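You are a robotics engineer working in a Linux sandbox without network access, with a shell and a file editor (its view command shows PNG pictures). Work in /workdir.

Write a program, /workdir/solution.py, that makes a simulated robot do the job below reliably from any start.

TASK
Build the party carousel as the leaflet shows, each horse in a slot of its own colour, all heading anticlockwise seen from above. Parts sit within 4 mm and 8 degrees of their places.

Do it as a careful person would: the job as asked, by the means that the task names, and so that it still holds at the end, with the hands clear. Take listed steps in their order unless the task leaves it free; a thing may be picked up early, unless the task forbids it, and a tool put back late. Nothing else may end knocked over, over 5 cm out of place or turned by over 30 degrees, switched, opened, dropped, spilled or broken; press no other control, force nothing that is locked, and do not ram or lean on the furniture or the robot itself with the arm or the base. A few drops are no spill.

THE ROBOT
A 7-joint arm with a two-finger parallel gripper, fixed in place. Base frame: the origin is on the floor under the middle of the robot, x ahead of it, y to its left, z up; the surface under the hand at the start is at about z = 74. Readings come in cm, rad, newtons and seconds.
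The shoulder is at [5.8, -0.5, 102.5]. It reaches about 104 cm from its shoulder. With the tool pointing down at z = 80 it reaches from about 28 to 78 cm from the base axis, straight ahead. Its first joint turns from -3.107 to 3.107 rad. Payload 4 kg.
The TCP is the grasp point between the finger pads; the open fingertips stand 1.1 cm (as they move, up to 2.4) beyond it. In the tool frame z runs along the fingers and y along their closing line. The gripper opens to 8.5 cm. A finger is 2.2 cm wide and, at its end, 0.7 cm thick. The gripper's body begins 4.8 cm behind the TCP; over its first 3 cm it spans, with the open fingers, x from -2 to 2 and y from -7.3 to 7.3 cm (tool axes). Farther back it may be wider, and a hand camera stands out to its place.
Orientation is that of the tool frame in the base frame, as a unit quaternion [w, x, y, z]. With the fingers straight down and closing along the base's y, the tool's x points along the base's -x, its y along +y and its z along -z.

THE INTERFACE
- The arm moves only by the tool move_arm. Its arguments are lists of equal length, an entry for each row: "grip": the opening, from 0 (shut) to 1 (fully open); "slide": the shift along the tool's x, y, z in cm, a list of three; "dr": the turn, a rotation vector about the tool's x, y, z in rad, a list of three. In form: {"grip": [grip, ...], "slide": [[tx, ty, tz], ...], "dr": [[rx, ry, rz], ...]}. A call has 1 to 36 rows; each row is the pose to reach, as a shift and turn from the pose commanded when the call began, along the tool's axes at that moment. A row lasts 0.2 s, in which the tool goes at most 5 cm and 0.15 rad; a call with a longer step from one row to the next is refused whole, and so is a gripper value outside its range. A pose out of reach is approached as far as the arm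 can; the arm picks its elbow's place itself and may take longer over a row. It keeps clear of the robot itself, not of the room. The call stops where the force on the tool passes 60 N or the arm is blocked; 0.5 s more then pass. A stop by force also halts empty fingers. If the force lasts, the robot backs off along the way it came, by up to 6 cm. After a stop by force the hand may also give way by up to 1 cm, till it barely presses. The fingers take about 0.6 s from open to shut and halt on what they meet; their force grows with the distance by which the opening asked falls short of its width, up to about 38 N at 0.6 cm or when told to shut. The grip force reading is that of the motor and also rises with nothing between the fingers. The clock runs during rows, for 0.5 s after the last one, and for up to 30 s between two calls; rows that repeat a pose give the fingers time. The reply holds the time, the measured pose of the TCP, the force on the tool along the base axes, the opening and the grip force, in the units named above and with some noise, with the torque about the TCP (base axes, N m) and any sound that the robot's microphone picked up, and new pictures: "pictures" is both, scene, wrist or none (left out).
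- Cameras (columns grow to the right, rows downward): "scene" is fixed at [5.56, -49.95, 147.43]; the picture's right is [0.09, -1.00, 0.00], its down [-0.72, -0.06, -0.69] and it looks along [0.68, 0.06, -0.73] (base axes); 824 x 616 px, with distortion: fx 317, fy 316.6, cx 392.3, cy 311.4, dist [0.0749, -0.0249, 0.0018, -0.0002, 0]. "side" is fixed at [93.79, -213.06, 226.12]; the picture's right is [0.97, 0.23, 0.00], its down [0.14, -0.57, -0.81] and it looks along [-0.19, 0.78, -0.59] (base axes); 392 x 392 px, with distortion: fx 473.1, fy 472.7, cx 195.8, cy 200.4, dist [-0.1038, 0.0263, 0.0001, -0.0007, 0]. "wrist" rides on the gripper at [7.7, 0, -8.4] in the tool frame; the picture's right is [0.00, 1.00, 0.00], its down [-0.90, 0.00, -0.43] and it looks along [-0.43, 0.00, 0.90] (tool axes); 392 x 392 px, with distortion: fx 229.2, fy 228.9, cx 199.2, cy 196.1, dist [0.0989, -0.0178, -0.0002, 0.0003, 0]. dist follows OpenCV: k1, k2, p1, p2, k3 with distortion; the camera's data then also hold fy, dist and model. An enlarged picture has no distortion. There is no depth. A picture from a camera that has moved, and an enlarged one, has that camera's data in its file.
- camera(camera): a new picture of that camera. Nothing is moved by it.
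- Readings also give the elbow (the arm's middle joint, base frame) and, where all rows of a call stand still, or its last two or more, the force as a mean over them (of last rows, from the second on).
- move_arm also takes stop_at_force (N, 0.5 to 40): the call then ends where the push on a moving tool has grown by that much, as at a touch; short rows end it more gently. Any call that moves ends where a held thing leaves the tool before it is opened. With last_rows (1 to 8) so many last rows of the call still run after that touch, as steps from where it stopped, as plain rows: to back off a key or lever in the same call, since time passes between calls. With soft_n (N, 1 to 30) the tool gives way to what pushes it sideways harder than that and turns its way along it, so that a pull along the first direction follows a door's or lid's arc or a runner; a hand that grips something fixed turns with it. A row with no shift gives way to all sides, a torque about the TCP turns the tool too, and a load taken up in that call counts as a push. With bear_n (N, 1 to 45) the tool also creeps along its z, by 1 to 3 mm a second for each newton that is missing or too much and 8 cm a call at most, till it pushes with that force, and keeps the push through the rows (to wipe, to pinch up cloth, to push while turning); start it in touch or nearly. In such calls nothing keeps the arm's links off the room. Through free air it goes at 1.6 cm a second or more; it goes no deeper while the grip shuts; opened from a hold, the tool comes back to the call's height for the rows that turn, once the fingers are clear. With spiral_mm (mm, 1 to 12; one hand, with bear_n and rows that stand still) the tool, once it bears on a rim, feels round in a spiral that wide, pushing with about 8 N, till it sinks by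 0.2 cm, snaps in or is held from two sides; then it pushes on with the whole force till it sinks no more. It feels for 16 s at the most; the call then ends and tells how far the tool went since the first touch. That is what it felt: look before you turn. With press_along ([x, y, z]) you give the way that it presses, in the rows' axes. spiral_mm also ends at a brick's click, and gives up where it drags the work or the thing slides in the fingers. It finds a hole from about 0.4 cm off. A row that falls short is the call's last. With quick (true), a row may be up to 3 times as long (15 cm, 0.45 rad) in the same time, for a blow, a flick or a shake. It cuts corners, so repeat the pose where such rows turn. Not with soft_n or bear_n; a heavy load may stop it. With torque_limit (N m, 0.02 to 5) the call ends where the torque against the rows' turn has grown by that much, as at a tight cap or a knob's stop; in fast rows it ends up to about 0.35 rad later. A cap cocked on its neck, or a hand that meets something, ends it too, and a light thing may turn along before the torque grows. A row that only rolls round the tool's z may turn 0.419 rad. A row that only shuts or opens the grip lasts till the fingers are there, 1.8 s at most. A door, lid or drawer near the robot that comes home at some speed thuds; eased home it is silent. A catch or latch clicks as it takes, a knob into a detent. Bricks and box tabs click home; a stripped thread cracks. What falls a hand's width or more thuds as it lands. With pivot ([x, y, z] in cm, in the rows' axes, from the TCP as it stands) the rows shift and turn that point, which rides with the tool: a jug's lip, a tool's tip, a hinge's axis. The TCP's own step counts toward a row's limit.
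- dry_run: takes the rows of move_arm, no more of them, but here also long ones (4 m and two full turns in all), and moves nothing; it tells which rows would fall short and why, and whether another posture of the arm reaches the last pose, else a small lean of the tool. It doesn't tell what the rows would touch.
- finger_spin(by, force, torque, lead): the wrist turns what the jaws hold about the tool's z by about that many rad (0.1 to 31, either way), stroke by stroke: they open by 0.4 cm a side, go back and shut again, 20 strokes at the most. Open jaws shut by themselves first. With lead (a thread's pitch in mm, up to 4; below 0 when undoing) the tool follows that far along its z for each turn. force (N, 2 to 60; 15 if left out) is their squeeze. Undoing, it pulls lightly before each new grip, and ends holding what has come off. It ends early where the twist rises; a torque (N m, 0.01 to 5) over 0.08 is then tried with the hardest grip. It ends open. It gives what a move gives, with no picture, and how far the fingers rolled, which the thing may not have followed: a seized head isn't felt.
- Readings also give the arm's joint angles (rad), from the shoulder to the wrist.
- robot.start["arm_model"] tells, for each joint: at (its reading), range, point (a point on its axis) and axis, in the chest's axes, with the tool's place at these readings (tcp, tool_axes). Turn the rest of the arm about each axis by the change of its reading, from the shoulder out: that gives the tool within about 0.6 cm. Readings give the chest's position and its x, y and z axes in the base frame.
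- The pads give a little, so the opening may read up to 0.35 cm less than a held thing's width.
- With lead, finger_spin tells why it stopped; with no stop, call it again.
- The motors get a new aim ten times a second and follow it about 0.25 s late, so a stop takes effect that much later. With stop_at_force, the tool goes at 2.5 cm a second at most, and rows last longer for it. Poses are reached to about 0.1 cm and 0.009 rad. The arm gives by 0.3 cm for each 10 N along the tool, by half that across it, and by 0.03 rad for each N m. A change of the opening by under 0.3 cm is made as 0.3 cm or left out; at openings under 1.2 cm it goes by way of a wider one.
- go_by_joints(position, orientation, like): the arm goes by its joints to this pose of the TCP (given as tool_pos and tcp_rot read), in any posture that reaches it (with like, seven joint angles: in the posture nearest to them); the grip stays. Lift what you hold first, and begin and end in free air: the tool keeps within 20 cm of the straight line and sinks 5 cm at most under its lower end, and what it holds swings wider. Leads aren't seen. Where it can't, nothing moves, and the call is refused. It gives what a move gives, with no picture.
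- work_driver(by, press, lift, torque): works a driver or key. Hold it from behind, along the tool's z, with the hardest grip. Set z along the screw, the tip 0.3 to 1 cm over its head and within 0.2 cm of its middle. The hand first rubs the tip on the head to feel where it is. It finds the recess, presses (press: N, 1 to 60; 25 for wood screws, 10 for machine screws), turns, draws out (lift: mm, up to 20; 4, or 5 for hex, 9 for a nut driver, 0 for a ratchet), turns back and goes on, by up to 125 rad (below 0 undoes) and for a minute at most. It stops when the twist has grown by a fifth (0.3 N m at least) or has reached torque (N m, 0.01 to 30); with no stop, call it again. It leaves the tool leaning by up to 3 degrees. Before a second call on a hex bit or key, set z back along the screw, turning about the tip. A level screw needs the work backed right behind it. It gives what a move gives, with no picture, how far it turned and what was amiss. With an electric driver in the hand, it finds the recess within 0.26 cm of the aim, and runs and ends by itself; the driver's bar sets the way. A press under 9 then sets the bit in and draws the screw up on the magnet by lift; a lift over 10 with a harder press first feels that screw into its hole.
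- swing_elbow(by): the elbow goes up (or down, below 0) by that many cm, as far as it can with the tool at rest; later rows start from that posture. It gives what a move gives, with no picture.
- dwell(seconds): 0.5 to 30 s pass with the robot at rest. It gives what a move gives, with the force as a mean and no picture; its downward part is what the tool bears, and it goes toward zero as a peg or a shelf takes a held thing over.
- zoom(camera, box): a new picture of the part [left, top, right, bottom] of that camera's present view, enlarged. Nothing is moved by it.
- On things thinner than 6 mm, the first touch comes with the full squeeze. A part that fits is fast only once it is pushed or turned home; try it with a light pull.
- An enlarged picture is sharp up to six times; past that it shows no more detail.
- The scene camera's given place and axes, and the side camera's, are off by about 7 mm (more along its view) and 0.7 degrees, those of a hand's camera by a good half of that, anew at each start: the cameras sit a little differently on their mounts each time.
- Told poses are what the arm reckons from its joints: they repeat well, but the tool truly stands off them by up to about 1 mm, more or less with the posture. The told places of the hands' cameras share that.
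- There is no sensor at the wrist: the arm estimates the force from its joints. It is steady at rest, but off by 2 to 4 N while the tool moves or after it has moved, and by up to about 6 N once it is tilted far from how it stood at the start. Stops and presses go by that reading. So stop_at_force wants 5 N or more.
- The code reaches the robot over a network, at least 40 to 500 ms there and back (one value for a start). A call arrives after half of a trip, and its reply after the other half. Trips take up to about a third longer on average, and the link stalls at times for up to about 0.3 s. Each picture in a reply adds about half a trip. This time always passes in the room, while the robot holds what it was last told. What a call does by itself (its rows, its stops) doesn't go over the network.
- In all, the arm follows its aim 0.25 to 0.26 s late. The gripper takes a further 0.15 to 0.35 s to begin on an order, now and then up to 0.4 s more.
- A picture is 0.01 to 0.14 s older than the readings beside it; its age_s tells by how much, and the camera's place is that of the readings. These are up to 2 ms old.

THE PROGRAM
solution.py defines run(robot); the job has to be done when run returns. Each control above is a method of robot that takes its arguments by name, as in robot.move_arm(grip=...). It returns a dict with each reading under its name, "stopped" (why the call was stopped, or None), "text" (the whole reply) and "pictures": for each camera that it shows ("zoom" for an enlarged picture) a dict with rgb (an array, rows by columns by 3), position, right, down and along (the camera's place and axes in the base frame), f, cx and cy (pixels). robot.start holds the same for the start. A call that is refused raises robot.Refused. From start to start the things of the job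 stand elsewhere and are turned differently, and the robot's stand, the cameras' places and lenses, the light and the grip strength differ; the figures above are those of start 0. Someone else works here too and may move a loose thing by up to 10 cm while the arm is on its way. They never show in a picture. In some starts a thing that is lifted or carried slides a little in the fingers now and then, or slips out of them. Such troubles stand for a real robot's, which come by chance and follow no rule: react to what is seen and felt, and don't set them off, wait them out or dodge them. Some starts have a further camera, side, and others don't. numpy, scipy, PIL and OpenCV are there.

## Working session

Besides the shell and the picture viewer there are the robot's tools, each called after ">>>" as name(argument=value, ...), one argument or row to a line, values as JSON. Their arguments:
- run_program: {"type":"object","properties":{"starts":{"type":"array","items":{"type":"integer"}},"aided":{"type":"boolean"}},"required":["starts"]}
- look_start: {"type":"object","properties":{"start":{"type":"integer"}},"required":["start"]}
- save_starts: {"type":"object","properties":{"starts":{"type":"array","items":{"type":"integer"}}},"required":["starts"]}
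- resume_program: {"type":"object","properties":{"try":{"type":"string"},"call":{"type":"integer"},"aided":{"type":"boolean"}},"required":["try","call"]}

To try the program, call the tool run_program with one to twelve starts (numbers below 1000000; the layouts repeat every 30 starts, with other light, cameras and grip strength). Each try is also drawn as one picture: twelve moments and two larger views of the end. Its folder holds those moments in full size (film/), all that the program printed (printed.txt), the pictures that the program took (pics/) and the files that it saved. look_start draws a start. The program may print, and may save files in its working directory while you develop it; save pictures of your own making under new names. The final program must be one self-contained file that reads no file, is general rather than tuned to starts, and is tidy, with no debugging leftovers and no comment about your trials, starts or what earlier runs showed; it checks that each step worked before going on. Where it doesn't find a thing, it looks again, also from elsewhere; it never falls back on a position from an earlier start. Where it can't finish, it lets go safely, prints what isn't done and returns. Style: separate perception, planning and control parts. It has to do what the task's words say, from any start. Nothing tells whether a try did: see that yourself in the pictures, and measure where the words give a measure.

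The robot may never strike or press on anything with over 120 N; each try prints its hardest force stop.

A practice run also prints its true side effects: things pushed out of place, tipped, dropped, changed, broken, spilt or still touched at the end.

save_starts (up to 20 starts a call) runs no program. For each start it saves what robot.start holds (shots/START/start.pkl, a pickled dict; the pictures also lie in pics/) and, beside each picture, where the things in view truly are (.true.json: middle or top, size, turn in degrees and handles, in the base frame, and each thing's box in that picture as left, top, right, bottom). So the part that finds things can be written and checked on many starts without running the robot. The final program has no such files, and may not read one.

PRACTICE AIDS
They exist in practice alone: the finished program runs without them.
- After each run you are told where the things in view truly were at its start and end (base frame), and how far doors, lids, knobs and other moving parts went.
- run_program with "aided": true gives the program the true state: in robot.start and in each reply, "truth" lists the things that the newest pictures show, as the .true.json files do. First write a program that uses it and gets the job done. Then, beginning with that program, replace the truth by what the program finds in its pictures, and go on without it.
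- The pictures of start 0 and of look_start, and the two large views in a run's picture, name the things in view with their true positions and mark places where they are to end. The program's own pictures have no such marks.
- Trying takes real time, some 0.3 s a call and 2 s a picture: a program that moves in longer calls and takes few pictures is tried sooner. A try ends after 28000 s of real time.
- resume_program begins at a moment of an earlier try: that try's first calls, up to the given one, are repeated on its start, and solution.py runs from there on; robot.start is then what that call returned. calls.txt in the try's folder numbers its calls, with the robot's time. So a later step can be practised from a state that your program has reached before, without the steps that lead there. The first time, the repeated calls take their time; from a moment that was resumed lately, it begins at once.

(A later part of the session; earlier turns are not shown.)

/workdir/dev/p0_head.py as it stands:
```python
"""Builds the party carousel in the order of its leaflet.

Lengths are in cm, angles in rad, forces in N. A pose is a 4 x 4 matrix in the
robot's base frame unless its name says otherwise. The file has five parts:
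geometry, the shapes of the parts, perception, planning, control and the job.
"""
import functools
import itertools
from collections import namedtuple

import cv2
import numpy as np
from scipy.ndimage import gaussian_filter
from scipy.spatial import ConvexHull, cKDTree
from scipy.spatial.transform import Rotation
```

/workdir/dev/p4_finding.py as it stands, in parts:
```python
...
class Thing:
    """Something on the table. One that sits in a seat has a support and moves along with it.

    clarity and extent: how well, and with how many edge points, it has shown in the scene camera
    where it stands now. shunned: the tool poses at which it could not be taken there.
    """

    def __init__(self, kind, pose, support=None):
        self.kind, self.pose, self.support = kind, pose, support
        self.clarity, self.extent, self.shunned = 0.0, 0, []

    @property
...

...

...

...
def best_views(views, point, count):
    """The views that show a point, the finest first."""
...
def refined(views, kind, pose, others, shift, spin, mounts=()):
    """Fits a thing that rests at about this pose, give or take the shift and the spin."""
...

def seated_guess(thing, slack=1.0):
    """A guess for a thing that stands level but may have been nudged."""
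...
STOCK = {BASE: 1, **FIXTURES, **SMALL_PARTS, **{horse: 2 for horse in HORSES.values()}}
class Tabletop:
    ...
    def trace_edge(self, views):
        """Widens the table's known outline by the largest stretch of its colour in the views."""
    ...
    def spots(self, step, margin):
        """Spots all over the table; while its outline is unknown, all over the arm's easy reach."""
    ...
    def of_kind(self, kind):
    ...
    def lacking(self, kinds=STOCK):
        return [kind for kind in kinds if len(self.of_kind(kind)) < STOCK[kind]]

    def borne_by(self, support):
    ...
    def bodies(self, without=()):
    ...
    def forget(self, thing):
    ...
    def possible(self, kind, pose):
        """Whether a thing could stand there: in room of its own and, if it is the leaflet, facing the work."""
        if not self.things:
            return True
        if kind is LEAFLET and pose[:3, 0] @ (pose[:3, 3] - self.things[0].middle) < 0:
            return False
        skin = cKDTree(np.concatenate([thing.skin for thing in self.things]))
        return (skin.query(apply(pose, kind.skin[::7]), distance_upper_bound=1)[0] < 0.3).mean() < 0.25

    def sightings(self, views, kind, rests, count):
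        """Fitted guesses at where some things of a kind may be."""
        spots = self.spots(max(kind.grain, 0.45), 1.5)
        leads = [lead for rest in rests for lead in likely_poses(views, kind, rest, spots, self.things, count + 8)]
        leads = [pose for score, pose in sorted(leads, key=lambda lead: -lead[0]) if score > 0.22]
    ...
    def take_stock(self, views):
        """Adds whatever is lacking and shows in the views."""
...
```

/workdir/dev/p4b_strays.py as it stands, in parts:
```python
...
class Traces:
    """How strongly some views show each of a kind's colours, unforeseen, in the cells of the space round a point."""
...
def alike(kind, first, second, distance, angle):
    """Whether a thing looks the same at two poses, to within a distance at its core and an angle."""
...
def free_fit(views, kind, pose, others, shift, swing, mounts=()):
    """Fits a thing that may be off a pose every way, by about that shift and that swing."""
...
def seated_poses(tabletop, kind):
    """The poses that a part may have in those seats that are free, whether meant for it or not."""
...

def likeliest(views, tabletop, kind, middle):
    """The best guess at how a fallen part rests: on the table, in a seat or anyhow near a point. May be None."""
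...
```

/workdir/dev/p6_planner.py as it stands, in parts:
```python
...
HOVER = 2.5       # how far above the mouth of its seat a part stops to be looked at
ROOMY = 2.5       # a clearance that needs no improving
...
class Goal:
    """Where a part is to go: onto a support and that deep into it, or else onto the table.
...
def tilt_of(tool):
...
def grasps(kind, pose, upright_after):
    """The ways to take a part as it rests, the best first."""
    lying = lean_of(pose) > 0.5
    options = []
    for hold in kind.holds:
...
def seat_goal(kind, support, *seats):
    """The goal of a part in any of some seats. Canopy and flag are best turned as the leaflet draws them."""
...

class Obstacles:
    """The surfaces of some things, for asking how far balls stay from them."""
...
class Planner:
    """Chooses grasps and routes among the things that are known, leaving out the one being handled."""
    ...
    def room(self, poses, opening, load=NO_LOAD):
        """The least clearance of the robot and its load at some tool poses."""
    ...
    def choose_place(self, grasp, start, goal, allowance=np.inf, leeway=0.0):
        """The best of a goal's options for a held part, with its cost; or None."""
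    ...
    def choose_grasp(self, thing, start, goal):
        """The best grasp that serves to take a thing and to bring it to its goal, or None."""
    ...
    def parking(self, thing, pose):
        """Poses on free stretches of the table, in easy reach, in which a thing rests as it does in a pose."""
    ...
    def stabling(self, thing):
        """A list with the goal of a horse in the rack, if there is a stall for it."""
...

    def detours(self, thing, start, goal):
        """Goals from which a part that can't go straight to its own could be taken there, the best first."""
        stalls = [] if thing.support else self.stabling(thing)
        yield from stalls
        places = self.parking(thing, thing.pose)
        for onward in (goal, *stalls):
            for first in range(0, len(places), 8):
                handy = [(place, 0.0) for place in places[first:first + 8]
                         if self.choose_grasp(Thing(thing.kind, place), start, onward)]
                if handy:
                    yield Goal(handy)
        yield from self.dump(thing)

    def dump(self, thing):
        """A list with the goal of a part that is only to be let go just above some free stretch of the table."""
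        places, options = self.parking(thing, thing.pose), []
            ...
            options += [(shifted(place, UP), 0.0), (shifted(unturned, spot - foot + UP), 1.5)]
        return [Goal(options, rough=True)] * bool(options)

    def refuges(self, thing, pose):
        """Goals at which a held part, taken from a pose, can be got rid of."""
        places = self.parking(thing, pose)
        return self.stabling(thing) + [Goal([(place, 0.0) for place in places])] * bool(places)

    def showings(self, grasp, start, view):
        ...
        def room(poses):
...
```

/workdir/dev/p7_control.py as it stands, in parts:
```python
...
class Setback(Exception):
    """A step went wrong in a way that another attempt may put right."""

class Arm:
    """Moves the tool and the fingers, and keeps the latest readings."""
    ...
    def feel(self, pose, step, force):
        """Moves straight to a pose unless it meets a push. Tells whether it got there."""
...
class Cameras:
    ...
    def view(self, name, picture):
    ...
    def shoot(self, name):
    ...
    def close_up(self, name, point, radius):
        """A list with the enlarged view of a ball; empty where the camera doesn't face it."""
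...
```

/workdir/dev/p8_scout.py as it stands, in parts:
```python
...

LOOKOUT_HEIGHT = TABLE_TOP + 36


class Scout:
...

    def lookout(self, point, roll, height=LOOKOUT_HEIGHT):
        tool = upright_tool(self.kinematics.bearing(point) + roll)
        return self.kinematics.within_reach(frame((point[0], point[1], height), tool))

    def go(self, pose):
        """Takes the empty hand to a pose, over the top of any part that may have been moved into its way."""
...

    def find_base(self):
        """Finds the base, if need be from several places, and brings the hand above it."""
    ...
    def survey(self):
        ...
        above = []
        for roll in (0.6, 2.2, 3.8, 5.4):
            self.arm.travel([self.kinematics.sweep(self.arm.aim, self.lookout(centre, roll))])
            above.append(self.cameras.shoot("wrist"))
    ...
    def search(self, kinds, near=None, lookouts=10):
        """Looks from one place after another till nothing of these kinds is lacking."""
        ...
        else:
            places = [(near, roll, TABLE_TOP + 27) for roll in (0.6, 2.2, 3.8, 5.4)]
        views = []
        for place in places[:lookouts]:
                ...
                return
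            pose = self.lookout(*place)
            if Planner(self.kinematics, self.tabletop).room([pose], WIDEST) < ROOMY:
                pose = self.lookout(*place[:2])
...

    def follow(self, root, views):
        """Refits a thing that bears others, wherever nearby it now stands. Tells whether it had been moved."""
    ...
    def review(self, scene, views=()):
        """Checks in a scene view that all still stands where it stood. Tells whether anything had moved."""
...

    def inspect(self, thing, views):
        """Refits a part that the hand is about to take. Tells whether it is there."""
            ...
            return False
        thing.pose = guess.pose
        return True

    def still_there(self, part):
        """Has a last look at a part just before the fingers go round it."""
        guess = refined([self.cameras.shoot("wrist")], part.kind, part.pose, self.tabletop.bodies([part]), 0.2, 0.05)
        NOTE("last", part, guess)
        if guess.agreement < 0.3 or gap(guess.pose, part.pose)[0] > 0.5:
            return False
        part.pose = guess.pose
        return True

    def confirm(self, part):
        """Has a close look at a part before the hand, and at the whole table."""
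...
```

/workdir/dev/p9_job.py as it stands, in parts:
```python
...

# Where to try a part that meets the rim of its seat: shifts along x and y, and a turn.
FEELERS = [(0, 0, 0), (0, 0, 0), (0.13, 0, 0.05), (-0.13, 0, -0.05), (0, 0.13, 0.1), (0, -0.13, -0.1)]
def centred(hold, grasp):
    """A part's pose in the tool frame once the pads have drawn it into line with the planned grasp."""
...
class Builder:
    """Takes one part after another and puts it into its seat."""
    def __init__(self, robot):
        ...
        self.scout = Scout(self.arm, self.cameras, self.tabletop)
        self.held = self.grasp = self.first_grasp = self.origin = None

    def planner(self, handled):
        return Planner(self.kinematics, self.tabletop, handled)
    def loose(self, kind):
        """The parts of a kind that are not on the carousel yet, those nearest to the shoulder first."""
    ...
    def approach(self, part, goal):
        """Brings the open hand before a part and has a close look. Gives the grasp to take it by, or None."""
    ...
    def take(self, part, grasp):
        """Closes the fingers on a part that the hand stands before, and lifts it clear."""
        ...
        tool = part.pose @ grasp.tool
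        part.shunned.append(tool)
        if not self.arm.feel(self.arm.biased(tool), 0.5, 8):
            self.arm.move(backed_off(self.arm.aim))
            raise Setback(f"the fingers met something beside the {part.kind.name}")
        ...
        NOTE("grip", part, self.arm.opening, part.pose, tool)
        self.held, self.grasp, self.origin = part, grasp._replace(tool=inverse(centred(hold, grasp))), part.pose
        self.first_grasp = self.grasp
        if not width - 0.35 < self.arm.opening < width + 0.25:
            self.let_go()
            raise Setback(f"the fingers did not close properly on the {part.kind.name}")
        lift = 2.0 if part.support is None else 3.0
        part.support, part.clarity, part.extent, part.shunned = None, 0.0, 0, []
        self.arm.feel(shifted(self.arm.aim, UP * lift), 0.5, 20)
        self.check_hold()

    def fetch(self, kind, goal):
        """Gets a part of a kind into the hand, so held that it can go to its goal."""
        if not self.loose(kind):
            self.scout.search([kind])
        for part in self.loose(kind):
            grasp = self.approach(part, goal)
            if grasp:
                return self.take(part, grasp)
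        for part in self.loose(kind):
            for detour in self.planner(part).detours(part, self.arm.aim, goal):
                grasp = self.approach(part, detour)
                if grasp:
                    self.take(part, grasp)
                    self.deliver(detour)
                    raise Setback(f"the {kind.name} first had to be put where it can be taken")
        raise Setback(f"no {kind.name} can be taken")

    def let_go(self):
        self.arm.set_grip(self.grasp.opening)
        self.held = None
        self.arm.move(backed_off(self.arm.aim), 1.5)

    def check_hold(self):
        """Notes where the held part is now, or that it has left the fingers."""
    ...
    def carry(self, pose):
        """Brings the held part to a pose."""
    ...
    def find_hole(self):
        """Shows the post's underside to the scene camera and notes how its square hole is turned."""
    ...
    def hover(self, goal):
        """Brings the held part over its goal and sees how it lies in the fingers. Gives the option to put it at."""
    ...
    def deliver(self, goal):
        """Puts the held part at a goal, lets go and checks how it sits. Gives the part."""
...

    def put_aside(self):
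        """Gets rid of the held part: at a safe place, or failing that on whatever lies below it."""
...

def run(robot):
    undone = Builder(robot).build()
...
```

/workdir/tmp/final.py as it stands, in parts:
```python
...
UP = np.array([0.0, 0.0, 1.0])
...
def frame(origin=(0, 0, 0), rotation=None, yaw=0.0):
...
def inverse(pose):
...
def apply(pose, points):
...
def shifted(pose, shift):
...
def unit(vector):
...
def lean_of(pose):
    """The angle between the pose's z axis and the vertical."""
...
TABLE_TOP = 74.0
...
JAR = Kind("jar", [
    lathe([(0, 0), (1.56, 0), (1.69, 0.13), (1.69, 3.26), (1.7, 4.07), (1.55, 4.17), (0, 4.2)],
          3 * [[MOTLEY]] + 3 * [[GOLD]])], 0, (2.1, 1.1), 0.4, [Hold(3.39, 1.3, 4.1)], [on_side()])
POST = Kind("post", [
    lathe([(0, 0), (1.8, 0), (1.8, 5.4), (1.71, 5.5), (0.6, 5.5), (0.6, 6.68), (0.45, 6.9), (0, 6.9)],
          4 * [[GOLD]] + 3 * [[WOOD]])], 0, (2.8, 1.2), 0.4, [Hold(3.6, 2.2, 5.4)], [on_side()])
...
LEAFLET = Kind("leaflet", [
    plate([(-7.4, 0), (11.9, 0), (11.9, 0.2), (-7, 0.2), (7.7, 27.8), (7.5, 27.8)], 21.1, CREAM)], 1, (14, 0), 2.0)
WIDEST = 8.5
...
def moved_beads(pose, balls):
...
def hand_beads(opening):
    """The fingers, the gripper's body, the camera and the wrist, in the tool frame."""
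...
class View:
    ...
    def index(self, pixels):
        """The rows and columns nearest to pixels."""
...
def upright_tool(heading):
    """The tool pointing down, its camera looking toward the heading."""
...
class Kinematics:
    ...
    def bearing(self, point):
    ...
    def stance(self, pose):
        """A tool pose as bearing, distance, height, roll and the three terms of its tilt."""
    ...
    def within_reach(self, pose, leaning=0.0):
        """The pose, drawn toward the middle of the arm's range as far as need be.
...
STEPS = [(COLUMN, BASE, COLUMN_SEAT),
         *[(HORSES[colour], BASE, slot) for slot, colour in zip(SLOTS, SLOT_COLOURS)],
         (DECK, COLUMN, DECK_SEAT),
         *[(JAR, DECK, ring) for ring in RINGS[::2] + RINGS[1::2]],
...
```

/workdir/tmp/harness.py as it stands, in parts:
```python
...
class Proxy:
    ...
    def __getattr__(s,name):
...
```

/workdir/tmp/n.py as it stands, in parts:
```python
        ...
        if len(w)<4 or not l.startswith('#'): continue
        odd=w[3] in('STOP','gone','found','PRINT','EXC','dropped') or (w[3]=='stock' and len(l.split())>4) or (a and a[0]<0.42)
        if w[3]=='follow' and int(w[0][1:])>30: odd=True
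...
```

```bash
cd /workdir; python3 - <<'EOF'
def edit(p,*pairs):
    s=open(p).read()
    for a,b in pairs:
        if isinstance(a,tuple):
            i=s.index(a[0]); j=s.index(a[1],i) if a[1] else len(s); s=s[:i]+b+s[j:]
        else:
            assert s.count(a)==1,(p,a,s.count(a)); s=s.replace(a,b)
    open(p,'w').write(s)
open('tmp/ed.py','w').write('''def edit(p,*pairs):
    p='/workdir/dev/'+p; s=open(p).read()
    for a,b in pairs:
        if isinstance(a,tuple):
            i=s.index(a[0]); j=s.index(a[1],i) if a[1] else len(s); s=s[:i]+b+s[j:]
        else:
            assert s.count(a)==1,(p,a,s.count(a)); s=s.replace(a,b)
    open(p,'w').write(s)
''')
edit('dev/p6_planner.py',(("    def detours(","    def dump("),'''    def detours(self, thing, start, goal):
        """Goals from which a part that can't go straight to its own could be taken there, the best first."""
        stalls = [] if thing.support else self.stabling(thing)
        standing = on_table(self.parking(thing, np.eye(4))) if lean_of(thing.pose) > 0.5 else []
        places = self.parking(thing, thing.pose)
        yield from stalls
        for onward in (goal, *stalls, *standing):
            if onward in standing:
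                yield onward
            for first in range(0, len(places), 8):
                yield from on_table([place for place in places[first:first + 8]
                                     if self.choose_grasp(Thing(thing.kind, place), start, onward)])
        yield from self.dump(thing)

'''),
('''        places = self.parking(thing, pose)
        return self.stabling(thing) + [Goal([(place, 0.0) for place in places])] * bool(places)
''','''        return self.stabling(thing) + on_table(self.parking(thing, pose))
'''),
('''class Obstacles:''','''def on_table(places):
    """A list with the goal of a part at any of some places, if there are any."""
    return [Goal([(place, 0.0) for place in places])] if places else []


class Obstacles:'''),
("        return [Goal(options, rough=True)] * bool(options)\n","        return [Goal(options, rough=True)] if options else []\n"))

edit('dev/p4_finding.py',
('''    where it stands now. shunned: the tool poses at which it could not be taken there.
    """

    def __init__(self, kind, pose, support=None):
        self.kind, self.pose, self.support = kind, pose, support
''','''    where it stands now. shunned: the tool poses at which it could not be taken there. handled:
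    whether the fingers have been at it, so that it may have come to rest anyhow.
    """

    def __init__(self, kind, pose, support=None, handled=False):
        self.kind, self.pose, self.support, self.handled = kind, pose, support, handled
'''),
("    lying = lean_of(pose) > 0.5\n    tilt = 0.15 if lying","    lying = lean_of(pose) > 0.1\n    tilt = 0.15 if lying"),
('''def seated_guess(''','''def grounded(kind, pose, view):
    """A fitted pose, moved along the line of sight till the thing touches the table, if it nearly does."""
    height = apply(pose, kind.skin)[:, 2].min() - TABLE_TOP
    sight = unit(pose[:3, 3] - view.pose[:3, 3])
    return shifted(pose, sight * height / max(-sight[2], 0.5)) if height < 0.25 else pose


def seated_guess('''),
('''        return [kind for kind in kinds if len(self.of_kind(kind)) < STOCK[kind]]
''','''        """The kinds of which something is unaccounted for, other than by having fallen from the hand."""
        known = [thing.kind for thing in self.things] + [thing.kind for thing in self.lost if thing.handled]
        return [kind for kind in kinds if known.count(kind) < STOCK[kind]]
'''),
('''        if not self.things:
            return True
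        if kind is LEAFLET and pose[:3, 0] @ (pose[:3, 3] - self.things[0].middle) < 0:
            return False
        skin = cKDTree(np.concatenate([thing.skin for thing in self.things]))
        return (skin.query(apply(pose, kind.skin[::7]), distance_upper_bound=1)[0] < 0.3).mean() < 0.25
''','''        if not self.things:
            return True
        if kind is LEAFLET and pose[:3, 0] @ (pose[:3, 3] - self.things[0].middle) < 0:
            return False
        return self.contact(kind, pose) < 0.25

    def contact(self, kind, pose):
        """What share of its surface a thing at that pose would have in common with those that are known."""
        skin = cKDTree(np.concatenate([thing.skin for thing in self.things]))
        return (skin.query(apply(pose, kind.skin[::7]), distance_upper_bound=1)[0] < 0.3).mean()
'''))

edit('dev/p4b_strays.py',(("def likeliest(",None),'''def likeliest(views, tabletop, kind, middle, leads=()):
    """How a fallen part most likely rests: on the table, in a seat or anyhow near a point.

    Gives how sure that is, from 0 to 1, and the pose.
    """
    def fitted(pose, shift, swing):
        chosen = best_views(views, apply(pose, kind.mesh.centre), 5)
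        return free_fit(chosen, kind, pose, tabletop.bodies(), shift, swing)

    plain = tabletop.sightings(views, kind, kind.rests, 1)
    plain += [fitted(pose, 0.12, 0.04) for pose in seated_poses(tabletop, kind)]
    spins = np.arange(3) * 2 * np.pi / 3 / kind.turns if kind.turns > 1 else [0]
    leads = [*leads, *Traces(views, kind, tabletop, middle).leads(6)]
    odd = [fitted(pose @ frame(yaw=spin), 0.4, 0.15) for pose in leads for spin in spins]
    ranked = [((guess.agreement - 0.07 * (guess in odd)) * np.sqrt(min(guess.count / 150, 1)), guess.pose)
              for guess in plain + odd]
    ranked.sort(key=lambda one: -one[0])
    return next(((sure, pose) for sure, pose in ranked if tabletop.contact(kind, pose) < 0.7), (0.0, None))
'''))

edit('dev/p8_scout.py',
('''    def lookout(self, point, roll, height=LOOKOUT_HEIGHT):
        tool = upright_tool(self.kinematics.bearing(point) + roll)
        return self.kinematics.within_reach(frame((point[0], point[1], height), tool))
''','''    def lookout(self, point, roll, height=LOOKOUT_HEIGHT, aside=0.0):
        """A tool pose above a point, or that far to the camera's side of it."""
        tool = upright_tool(self.kinematics.bearing(point) + roll)
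        return self.kinematics.within_reach(frame((point[0], point[1], height), tool) @ frame((aside, 0, 0)))
'''),
('''    def find_base(self):''','''    def peek(self, point, roll, height=LOOKOUT_HEIGHT, aside=0.0):
        """A list with a view from a lookout, or from as much higher as there is room; empty if there is no way there."""
        self.arm.grip = WIDEST
        planner = Planner(self.kinematics, self.tabletop)
        for level in np.arange(height, LOOKOUT_HEIGHT + 10, 4):
            pose = self.lookout(point, roll, level, aside)
            if planner.room([pose], WIDEST) >= ROOMY:
                with contextlib.suppress(Setback):
                    self.go(pose)
                    return [self.cameras.shoot("wrist")]
                break
        return []

    def find_base(self):'''),
(('''            pose = self.lookout(*place)
''','''    def follow('''),'''            views = views[-3:] + self.peek(*place)
            self.tabletop.trace_edge(views[-1:])
            self.tabletop.take_stock(views + [self.cameras.shoot("scene")])

    def look_round(self, point, height):
        """Slanting views of a point from four sides, and the scene camera's enlarged and whole views."""
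        rolls = sorted(ROLLS, reverse=bool(self.kinematics.stance(self.arm.aim)[3] > np.pi))
        views = [view for roll in rolls for view in self.peek(point, roll, point[2] + height, 8)]
        return views + self.cameras.close_up("scene", point, 0.7 * height) + [self.cameras.shoot("scene")]

    def track_down(self, part):
        """Looks for a part that may rest anyhow: round one place after another, then closely where it seems to be."""
        tabletop, below = self.tabletop, np.array([*part.middle[:2], TABLE_TOP])
        for place in (below, *sorted(tabletop.spots(28, 4), key=lambda spot: np.linalg.norm(spot - below))):
            views = self.look_round(place, 27)
            if place is below:
                self.review(views[-1], views[:-1])
                self.review_jars(views)
            sure, pose = likeliest(views, tabletop, part.kind, place)
            NOTE("lead", part, sure, pose)
            if sure > 0.22:
                middle = apply(pose, part.kind.mesh.centre)
                views = self.look_round(middle, 16)
                sure, pose = likeliest(views, tabletop, part.kind, middle, [pose])
                NOTE("stray", part, sure, pose)
                if sure > 0.33:
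                    tabletop.things.append(Thing(part.kind, grounded(part.kind, pose, views[0]), handled=True))
                    return

    def find(self, thing):
        """Looks for what is no longer where it was: first near there, then all over the table."""
        if not thing.handled:
            self.search([thing.kind], thing.middle)
            self.search([thing.kind])
        if thing.handled or (thing.kind.holds and self.tabletop.lacking([thing.kind])):
            self.track_down(thing)
        NOTE("found", thing, *[other.pose for other in self.tabletop.of_kind(thing.kind)])

    def find_lost(self):
        while self.tabletop.lost:
            thing = self.tabletop.lost[-1]
            self.find(thing)
            self.tabletop.lost.remove(thing)

'''),
("            places = [(near, roll, TABLE_TOP + 27) for roll in (0.6, 2.2, 3.8, 5.4)]\n","            places = [(near, roll, TABLE_TOP + 27) for roll in ROLLS]\n"),
("        for roll in (0.6, 2.2, 3.8, 5.4):\n            self.arm.travel","        for roll in ROLLS:\n            self.arm.travel"),
("LOOKOUT_HEIGHT = TABLE_TOP + 36\n","LOOKOUT_HEIGHT = TABLE_TOP + 36\nROLLS = (0.6, 2.2, 3.8, 5.4)    # turns of the hand that show a place from four sides\n"),
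('''    def inspect(self, thing, views):''','''    def review_jars(self, views):
        """Checks that no jar has been knocked out of its ring."""
        for jar in [jar for jar in self.tabletop.of_kind(JAR) if jar.support]:
            guess = refined(best_views(views, jar.middle, 4), JAR, jar.pose, self.tabletop.bodies([jar]), 0.15, 0)
            NOTE("jar", jar, guess)
            if guess.count > 200 and guess.agreement < 0.15:
                self.tabletop.forget(jar)

    def inspect(self, thing, views):'''),
("        thing.pose = guess.pose\n        return True\n\n    def still_there","        thing.pose = grounded(thing.kind, guess.pose, views[0])\n        return True\n\n    def still_there"),
('''        guess = refined([self.cameras.shoot("wrist")], part.kind, part.pose, self.tabletop.bodies([part]), 0.2, 0.05)
''','''        view = self.cameras.shoot("wrist")
        guess = refined([view], part.kind, part.pose, self.tabletop.bodies([part]), 0.2, 0.05)
'''),
("        part.pose = guess.pose\n        return True\n\n    def confirm","        part.pose = grounded(part.kind, guess.pose, view)\n        return True\n\n    def confirm"),
)
edit('dev/p0_head.py',("import functools\n","import contextlib\nimport functools\n"))
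edit('dev/p7_control.py',('''class Arm:''','''class Impasse(Exception):
    """A step can't be done, however often it is tried."""


class Arm:'''))
edit('dev/p9_job.py',
("        self.held = self.grasp = self.first_grasp = self.origin = None\n","        self.held = self.grasp = self.first_grasp = self.origin = None\n        self.fitted = {}\n"),
("        part.shunned.append(tool)\n","        part.shunned.append(tool)\n        part.handled = True\n"),
(('''        self.held, self.grasp, self.origin = part,''','''        lift = 2.0'''),'''        self.held, self.grasp, self.origin = part, grasp._replace(tool=inverse(centred(hold, grasp))), part.pose
        self.first_grasp = self.grasp
        if isinstance(grasp.hold, Pinch) and self.arm.opening > max(0.5 * width, 0.45):
            self.grasp = self.grasp._replace(hold=grasp.hold._replace(width=self.arm.opening))
        elif not width - 0.35 < self.arm.opening < width + 0.25:
            self.let_go()
            raise Setback(f"the fingers did not close properly on the {part.kind.name}")
'''),
(('''    def fetch(self''','''    def let_go('''),'''    def fetch(self, kind, goal):
        """Gets a part of a kind into the hand, so held that it can go to its goal; one that was begun with first."""
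        for handled in (True, False):
            parts = [part for part in self.loose(kind) if part.handled == handled]
            for part in parts:
                grasp = self.approach(part, goal)
                if grasp:
                    return self.take(part, grasp)
            for part in parts:
                for detour in self.planner(part).detours(part, self.arm.aim, goal):
                    grasp = self.approach(part, detour)
                    if grasp:
                        NOTE("detour", part, detour.rough, detour.support and detour.support.kind.name, grasp.hold.width, tilt_of(part.pose @ grasp.tool))
                        self.take(part, grasp)
                        self.shift(detour) if detour.rough else self.deliver(detour)
                        raise Setback(f"the {kind.name} first had to be put where it can be taken")
        for part in self.loose(kind):
            part.handled = True
            self.tabletop.forget(part)
        raise Setback(f"no {kind.name} can be taken")

'''),
(('''    def put_aside(self''','''def run(robot)'''),'''    def set_down(self):
        """Lowers the held part onto whatever lies below it, and lets go."""
        part, fingers = self.held, moved_beads(self.arm.pose, hand_beads(self.grasp.hold.width))
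        lowest = min(part.skin[:, 2].min() + 0.5, (fingers[:, 2] - fingers[:, 3]).min() - 0.15)
        self.arm.feel(shifted(self.arm.aim, UP * (TABLE_TOP - lowest)), 0.5, 6)
        self.check_hold()
        self.let_go()
        self.tabletop.forget(part)

    def shift(self, goal):
        """Brings a part that is only pinched to a free stretch of the table, and leaves it to rest as it will."""
        choice = self.planner(self.held).choose_place(self.grasp, self.arm.aim, goal, leeway=0.4)
        if choice:
            self.carry(shifted(choice[0], UP * HOVER))
        self.set_down()

    def put_aside(self):
        """Gets rid of the held part: at a safe place, or failing that on whatever lies below it."""
        planner = self.planner(self.held)
        goals = [] if isinstance(self.grasp.hold, Pinch) else planner.refuges(self.held, self.origin)
        for goal in goals + planner.dump(self.held):
            with contextlib.suppress(Setback):
                self.shift(goal) if goal.rough else self.deliver(goal)
            if self.held is None:
                return
        with contextlib.suppress(Setback):
            self.set_down()

    def persist(self, step):
        """Has several goes at a step, if need be, with the hand free at the start of each."""
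        for _ in range(GOES):
            try:
                return step()
            except (Setback, self.arm.robot.Refused) as setback:
                print(f"Setback: {setback}.")
                if self.held:
                    self.put_aside()
        raise Impasse("too many setbacks in one step")

    def open_steps(self):
        return [step for step in range(len(STEPS)) if self.fitted.get(step) not in self.tabletop.things]

    def advance(self):
        """Does the first of the leaflet's steps that is still open."""
        self.scout.find_lost()
        step = self.open_steps()[0]
        kind, support, seat = STEPS[step]
        goal = seat_goal(kind, self.tabletop.of_kind(support)[0], seat)
        if not self.loose(kind):
            self.scout.find(Thing(kind, goal.support.pose))
        if not self.loose(kind):
            raise Impasse(f"no {kind.name} is to be found")
        for part in self.loose(kind):
            if any(alike(kind, part.pose, goal.place(option), 0.3, 0.14) for option, _ in goal.options):
                part.support, self.fitted[step] = goal.support, part
                NOTE("adopted", part)
                return
        self.fetch(kind, goal)
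        if kind is POST:
            self.find_hole()
        self.fitted[step] = self.deliver(goal)

    def withdraw(self):
        """Takes the hand up and away from the carousel."""
        above = shifted(self.arm.aim, UP * max(LOOKOUT_HEIGHT - self.arm.aim[2, 3], 3))
        self.arm.feel(self.kinematics.within_reach(above, 0.5), 1.5, 15)

    def build(self):
        """Goes through the leaflet. Gives the steps that are not done."""
        try:
            self.persist(self.scout.survey)
            NOTE("stock", None, *[kind.name for kind in self.tabletop.lacking()])
            while self.open_steps():
                self.persist(self.advance)
        except (Impasse, self.arm.robot.Refused) as reason:
            print(f"Giving up: {reason}.")
        with contextlib.suppress(self.arm.robot.Refused):
            self.withdraw()
        return [STEPS[step] for step in self.open_steps()]


'''),
("# Where to try a part that meets","GOES = 12    # attempts at one step\n\n# Where to try a part that meets"))
EOF
cat > tmp/inject.py <<'EOF'
"""practice only: makes a carried part fall, to exercise the recovery"""
import harness,lib,os,time
from lib import *
rng=np.random.default_rng([os.getpid(),int(time.time()*1e3)%100000])
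ARMED=[None]
def install(proxy_cls=harness.Proxy):
    def move_arm(s,**kw):
        raw=s.__getattr__('move_arm'); n=len(kw['grip'])
        if ARMED[0] is None or n<6: return raw(**kw)
        k=int(np.clip(ARMED[0]*n,2,n-4)); ARMED[0]=None
        w=s.last['opening']; m=min(k+4,n)
        kw=dict(grip=[0.0]*k+[min((w+0.7)/8.5,1)]*(m-k),slide=kw['slide'][:m],dr=kw['dr'][:m])
        raw(**kw); z=[[0,0,0]]*3
        r=dict(raw(grip=[0.0]*3,slide=z,dr=z)); r['stopped']='the held thing left the tool'
        harness.note('INJECT',None,k,n); return r
    proxy_cls.move_arm=move_arm
def dropping(chance,stop_after=None,span=(0.1,0.7)):
    """chance: kind name fragment -> probability of one drop in its step"""
    def main(robot):
        install(); tried=set(); hover=Builder.hover
        def armed(B,goal):
            step=B.open_steps()[0]
            if step not in tried:
                tried.add(step)
                if rng.random()<max([p for n,p in chance.items() if n in B.held.kind.name],default=0): ARMED[0]=rng.uniform(*span)
            try: return hover(B,goal)
            finally: ARMED[0]=None
        Builder.hover=armed
        if stop_after: del STEPS[stop_after:]
        lib.run(robot)
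    return main
EOF
cat > solution.py <<'EOF'
import sys; sys.path.insert(0,'/workdir/tmp')
import harness, inject
def run(robot): harness.go(robot, inject.dropping({'horse':0.5},7))
EOF
cat tmp/dev_solution.py; sed -i "s/odd=w\[3\] in('STOP',/odd=w[3] in('INJECT','lead','stray','detour','adopted','STOP',/" tmp/n.py; python3 tmp/build.py tmp/final.py; python3 -m pyflakes tmp/final.py 2>&1 | head
```

```text
import sys; sys.path.insert(0,'/workdir/tmp')
import harness
def run(robot): harness.go(robot)
2256 lines; long: [304, 1425, 1510, 1725]
python3.13: No module named pyflakes
```

```bash
cd /workdir; sed -i 's/goal.place(option), 0.3, 0.14)/goal.place(option), 0.3, 0.12)/' dev/p9_job.py
```

```text
(no output)
```

>>> run_program(
  starts=[107,110,111,112],
  aided=true,
)

```text
start 107: the program ran to its end; ended at 2068 s after 628 calls; force stops 0; side effects: none; picture: runs/022_start107/film.png
truly, at the start (base frame, cm): carousel base middle [43.1, -14.5, 75.8], turned -89.0 degrees; pink horse middle [40.6, 12.1, 79.6], turned -84.0 degrees; blue horse middle [33.4, 20.4, 79.6], turned -84.0 degrees; green horse middle [35.1, 2.5, 79.6], turned -84.0 degrees; pink horse middle [41.5, 3.1, 79.6], turned -84.0 degrees; blue horse middle [39.8, 21.1, 79.6], turned -84.0 degrees; green horse middle [34.3, 11.5, 79.6], turned -84.0 degrees; striped column middle [55.4, -16.9, 75.8], turned -5.0 degrees; carousel deck middle [39.1, -45.1, 74.9], turned -38.0 degrees; favour jar middle [51.4, 25.8, 76.1], turned -41.0 degrees; favour jar middle [66.5, 23.0, 76.1], turned 123.0 degrees; favour jar middle [58.1, 20.9, 76.1], turned 108.0 degrees; favour jar middle [59.1, 31.6, 76.1], turned -106.0 degrees; upper post middle [69.6, -24.5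, 77.4], turned 98.0 degrees; striped canopy middle [53.0, 5.5, 76.2], turned -90.0 degrees; carousel flag middle [47.7, -0.6, 74.6], turned 23.0 degrees
truly, at the end (base frame, cm): carousel base middle [43.1, -14.5, 75.8], turned -89.0 degrees; pink horse middle [42.9, -7.1, 80.4], turned -179.0 degrees; blue horse middle [36.6, -11.0, 80.4], turned -118.0 degrees; green horse middle [36.8, -18.4, 80.4], turned -59.0 degrees; pink horse middle [43.2, -21.9, 80.4], turned 1.0 degrees; blue horse middle [64.9, -8.9, 74.3], turned 90.0 degrees; green horse middle [34.2, 11.5, 79.6], turned -84.0 degrees; striped column middle [43.1, -14.5, 82.8], turned -89.0 degrees; carousel deck middle [39.1, -45.1, 74.9], turned -38.0 degrees; favour jar middle [51.4, 25.8, 76.1], turned -41.0 degrees; favour jar middle [66.5, 23.0, 76.1], turned 123.0 degrees; favour jar middle [58.1, 20.9, 76.1], turned 108.0 degrees; favour jar middle [59.1, 31.6, 76.1], turned -106.0 degrees; upper post middle [69.6, -24.5, 77.4], turned 98.0 degrees; striped canopy middle [53.0, 5.5, 76.2], turned -90.0 degrees; carousel flag middle [47.7, -0.6, 74.7], turned 23.0 degrees
Setback: the pink horse slipped out of the fingers.
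Setback: the pink horse first had to be put where it can be taken.
Setback: the pink horse slipped out of the fingers.
Setback: the pink horse first had to be put where it can be taken.
Setback: the fingers did not close properly on the pink horse.
Setback: the pink horse first had to be put where it can be taken.
Setback: the blue horse slipped out of the fingers.
Setback: the blue horse first had to be put where it can be taken.
Setback: the fingers did not close properly on the blue horse.
Setback: the blue horse was not where it had been.
Setback: the fingers did not close properly on the blue horse.
Setback: the blue horse was not where it had been.
Setback: the fingers did not close properly on the blue horse.
Setback: the blue horse was not where it had been.
Setback: the fingers did not close properly on the blue horse.
Setback: the fingers did not close properly on the blue horse.
Setback: no clear way for the hand.
Setback: no clear way for the hand.
Giving up: too many setbacks in one step.
Not done: blue horse on the base, green horse on the base.

start 110: the program ran to its end; ended at 685 s after 300 calls; force stops 0; side effects: none; picture: runs/022_start110/film.png
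truly, at the start (base frame, cm): carousel base middle [45.3, 13.0, 75.8], turned -90.0 degrees; pink horse middle [44.6, 40.9, 79.6], turned -89.0 degrees; blue horse middle [38.1, 49.8, 79.6], turned -89.0 degrees; green horse middle [38.3, 31.8, 79.6], turned -89.0 degrees; pink horse middle [44.7, 31.9, 79.6], turned -89.0 degrees; blue horse middle [44.5, 49.9, 79.6], turned -89.0 degrees; green horse middle [38.2, 40.8, 79.6], turned -89.0 degrees; striped column middle [60.6, 16.5, 81.0], turned 102.0 degrees; carousel deck middle [46.3, -12.9, 74.9], turned 170.0 degrees; favour jar middle [68.4, 25.5, 76.1], turned 101.0 degrees; favour jar middle [60.3, 57.3, 76.1], turned -9.0 degrees; favour jar middle [43.3, 66.3, 76.1], turned 112.0 degrees; favour jar middle [46.0, 57.2, 76.1], turned -89.0 degrees; upper post middle [80.5, -11.4, 77.4], turned -124.0 degrees; striped canopy middle [56.4, 38.4, 76.2], turned -97.0 degrees; carousel flag middle [72.7, -8.5, 77.0], turned -105.0 degrees
truly, at the end (base frame, cm): carousel base middle [45.3, 13.0, 75.8], turned -90.0 degrees; pink horse middle [45.2, 5.7, 80.4], turned 0.0 degrees; blue horse middle [38.9, 16.8, 80.4], turned -120.0 degrees; green horse middle [38.9, 9.3, 80.4], turned -60.0 degrees; pink horse middle [45.3, 20.4, 80.4], turned 180.0 degrees; blue horse middle [51.7, 9.3, 80.4], turned 60.0 degrees; green horse middle [44.5, 41.0, 79.6], turned -89.0 degrees; striped column middle [45.3, 13.0, 82.8], turned 90.0 degrees; carousel deck middle [46.3, -12.9, 74.9], turned 170.0 degrees; favour jar middle [68.4, 25.5, 76.1], turned 101.0 degrees; favour jar middle [60.3, 57.3, 76.1], turned -9.0 degrees; favour jar middle [43.3, 66.3, 76.1], turned 112.0 degrees; favour jar middle [46.0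, 57.2, 76.1], turned -89.0 degrees; upper post middle [80.5, -11.4, 77.4], turned -124.0 degrees; striped canopy middle [56.4, 38.4, 76.2], turned -97.0 degrees; carousel flag middle [72.7, -8.5, 77.0], turned -105.0 degrees
Setback: the pink horse slipped out of the fingers.
Setback: the pink horse first had to be put where it can be taken.
Setback: the blue horse slipped out of the fingers.
Setback: the green horse slipped out of the fingers.
Setback: the green horse has moved.
Setback: the green horse first had to be put where it can be taken.
Setback: no clear way for the hand.
Setback: no clear way for the hand.
Setback: no clear way for the hand.
Setback: no clear way for the hand.
Setback: no clear way for the hand.
Setback: no clear way for the hand.
Setback: no clear way for the hand.
Setback: no clear way for the hand.
Setback: no clear way for the hand.
Giving up: too many setbacks in one step.
Not done: green horse on the base.

start 111: the program ran to its end; ended at 1313 s after 454 calls; force stops 0; side effects: none; picture: runs/022_start111/film.png
truly, at the start (base frame, cm): carousel base middle [45.3, 24.0, 75.8], turned -45.0 degrees; pink horse middle [22.7, 41.4, 79.6], turned -44.0 degrees; blue horse middle [11.7, 43.1, 79.6], turned -44.0 degrees; green horse middle [24.6, 30.5, 79.6], turned -44.0 degrees; pink horse middle [29.1, 35.0, 79.6], turned -44.0 degrees; blue horse middle [16.2, 47.7, 79.6], turned -44.0 degrees; green horse middle [18.2, 36.8, 79.6], turned -44.0 degrees; striped column middle [69.2, 31.2, 81.0], turned 89.0 degrees; carousel deck middle [62.3, 1.1, 74.9], turned -115.0 degrees; favour jar middle [18.5, 64.2, 76.1], turned -156.0 degrees; favour jar middle [32.0, 55.3, 76.1], turned 47.0 degrees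; favour jar middle [23.4, 53.6, 76.1], turned -120.0 degrees; favour jar middle [6.0, 51.8, 76.1], turned 86.0 degrees; upper post middle [78.9, 27.1, 77.4], turned -126.0 degrees; striped canopy middle [37.1, 44.9, 76.2], turned -45.0 degrees; carousel flag middle [84.5, 14.8, 77.0], turned 16.0 degrees
truly, at the end (base frame, cm): carousel base middle [45.3, 24.0, 75.8], turned -45.0 degrees; pink horse middle [50.5, 18.8, 80.4], turned 45.0 degrees; blue horse middle [38.1, 22.1, 80.4], turned -75.0 degrees; green horse middle [43.3, 16.9, 80.4], turned -15.0 degrees; pink horse middle [40.0, 29.3, 80.4], turned -135.0 degrees; blue horse middle [31.5, 38.5, 75.3], turned -170.0 degrees; green horse middle [18.1, 36.8, 79.6], turned -45.0 degrees; striped column middle [45.2, 24.1, 82.8], turned 135.0 degrees; carousel deck middle [62.3, 1.1, 74.9], turned -115.0 degrees; favour jar middle [18.5, 64.2, 76.1], turned -156.0 degrees; favour jar middle [32.0, 55.3, 76.1], turned 47.0 degrees; favour jar middle [23.4, 53.6, 76.1], turned -120.0 degrees; favour jar middle [6.0, 51.8, 76.1], turned 86.0 degrees; upper post middle [78.9, 27.1, 77.4], turned -126.0 degrees; striped canopy middle [37.1, 44.9, 76.2], turned -45.0 degrees; carousel flag middle [84.5, 14.8, 77.0], turned 16.0 degrees
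Setback: the column could not be made out in the hand.
Setback: the column slipped out of the fingers.
Setback: the pink horse slipped out of the fingers.
Setback: the blue horse slipped out of the fingers.
Setback: no blue horse can be taken.
Setback: no blue horse can be taken.
Setback: no blue horse can be taken.
Setback: no blue horse can be taken.
Setback: no blue horse can be taken.
Setback: no blue horse can be taken.
Setback: no blue horse can be taken.
Setback: no blue horse can be taken.
Setback: no blue horse can be taken.
Setback: no blue horse can be taken.
Setback: no blue horse can be taken.
Giving up: too many setbacks in one step.
Not done: blue horse on the base, green horse on the base.

start 112: the program ran to its end; ended at 962 s after 339 calls; force stops 0; side effects: none; picture: runs/022_start112/film.png
truly, at the start (base frame, cm): carousel base middle [54.9, 18.4, 75.8], turned -45.0 degrees; pink horse middle [34.1, 38.2, 79.6], turned -45.0 degrees; blue horse middle [23.2, 39.9, 79.6], turned -45.0 degrees; green horse middle [36.1, 27.3, 79.6], turned -45.0 degrees; pink horse middle [40.5, 31.8, 79.6], turned -45.0 degrees; blue horse middle [27.7, 44.5, 79.6], turned -45.0 degrees; green horse middle [29.6, 33.6, 79.6], turned -45.0 degrees; striped column middle [64.0, 35.8, 81.0], turned -58.0 degrees; carousel deck middle [72.0, -3.9, 74.9], turned -166.0 degrees; favour jar middle [35.2, 56.5, 76.1], turned -37.0 degrees; favour jar middle [38.7, 63.5, 76.1], turned -26.0 degrees; favour jar middle [16.4, 45.2, 76.1], turned -1.0 degrees; favour jar middle [43.8, 55.1, 76.1], turned 158.0 degrees; upper post middle [93.4, 13.9, 77.4], turned 38.0 degrees; striped canopy middle [48.8, 42.3, 76.2], turned -28.0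 degrees; carousel flag middle [72.3, 29.7, 77.0], turned 14.0 degrees
truly, at the end (base frame, cm): carousel base middle [54.9, 18.4, 75.8], turned -45.0 degrees; pink horse middle [13.3, 60.8, 74.3], turned 136.0 degrees; blue horse middle [47.8, 16.4, 80.4], turned -74.0 degrees; green horse middle [53.1, 11.3, 80.4], turned -15.0 degrees; pink horse middle [49.6, 23.6, 80.4], turned -135.0 degrees; blue horse middle [27.7, 44.5, 79.6], turned -45.0 degrees; green horse middle [29.6, 33.6, 79.6], turned -45.0 degrees; striped column middle [54.9, 18.4, 82.8], turned 45.0 degrees; carousel deck middle [72.0, -3.9, 74.9], turned -166.0 degrees; favour jar middle [35.2, 56.5, 76.1], turned -37.0 degrees; favour jar middle [38.7, 63.5, 76.1], turned -26.0 degrees; favour jar middle [16.4, 45.2, 76.1], turned -1.0 degrees; favour jar middle [43.8, 55.1, 76.1], turned 158.0 degrees; upper post middle [93.4, 13.9, 77.4], turned 38.0 degrees; striped canopy middle [48.8, 42.3, 76.2], turned -28.0 degrees; carousel flag middle [72.2, 29.4, 77.0], turned 18.0 degrees
Setback: the column slipped out of the fingers.
Setback: the column does not sit properly.
Setback: the pink horse slipped out of the fingers.
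Setback: the fingers did not close properly on the pink horse.
Setback: the fingers did not close properly on the pink horse.
Setback: the pink horse first had to be put where it can be taken.
Setback: the fingers did not close properly on the pink horse.
Setback: the fingers did not close properly on the pink horse.
Setback: the pink horse was not where it had been.
Setback: the pink horse has moved.
Setback: the fingers did not close properly on the pink horse.
Setback: no clear way for the hand.
Setback: no clear way for the hand.
Setback: no clear way for the hand.
Giving up: too many setbacks in one step.
Not done: pink horse on the base, blue horse on the base, green horse on the base.
```

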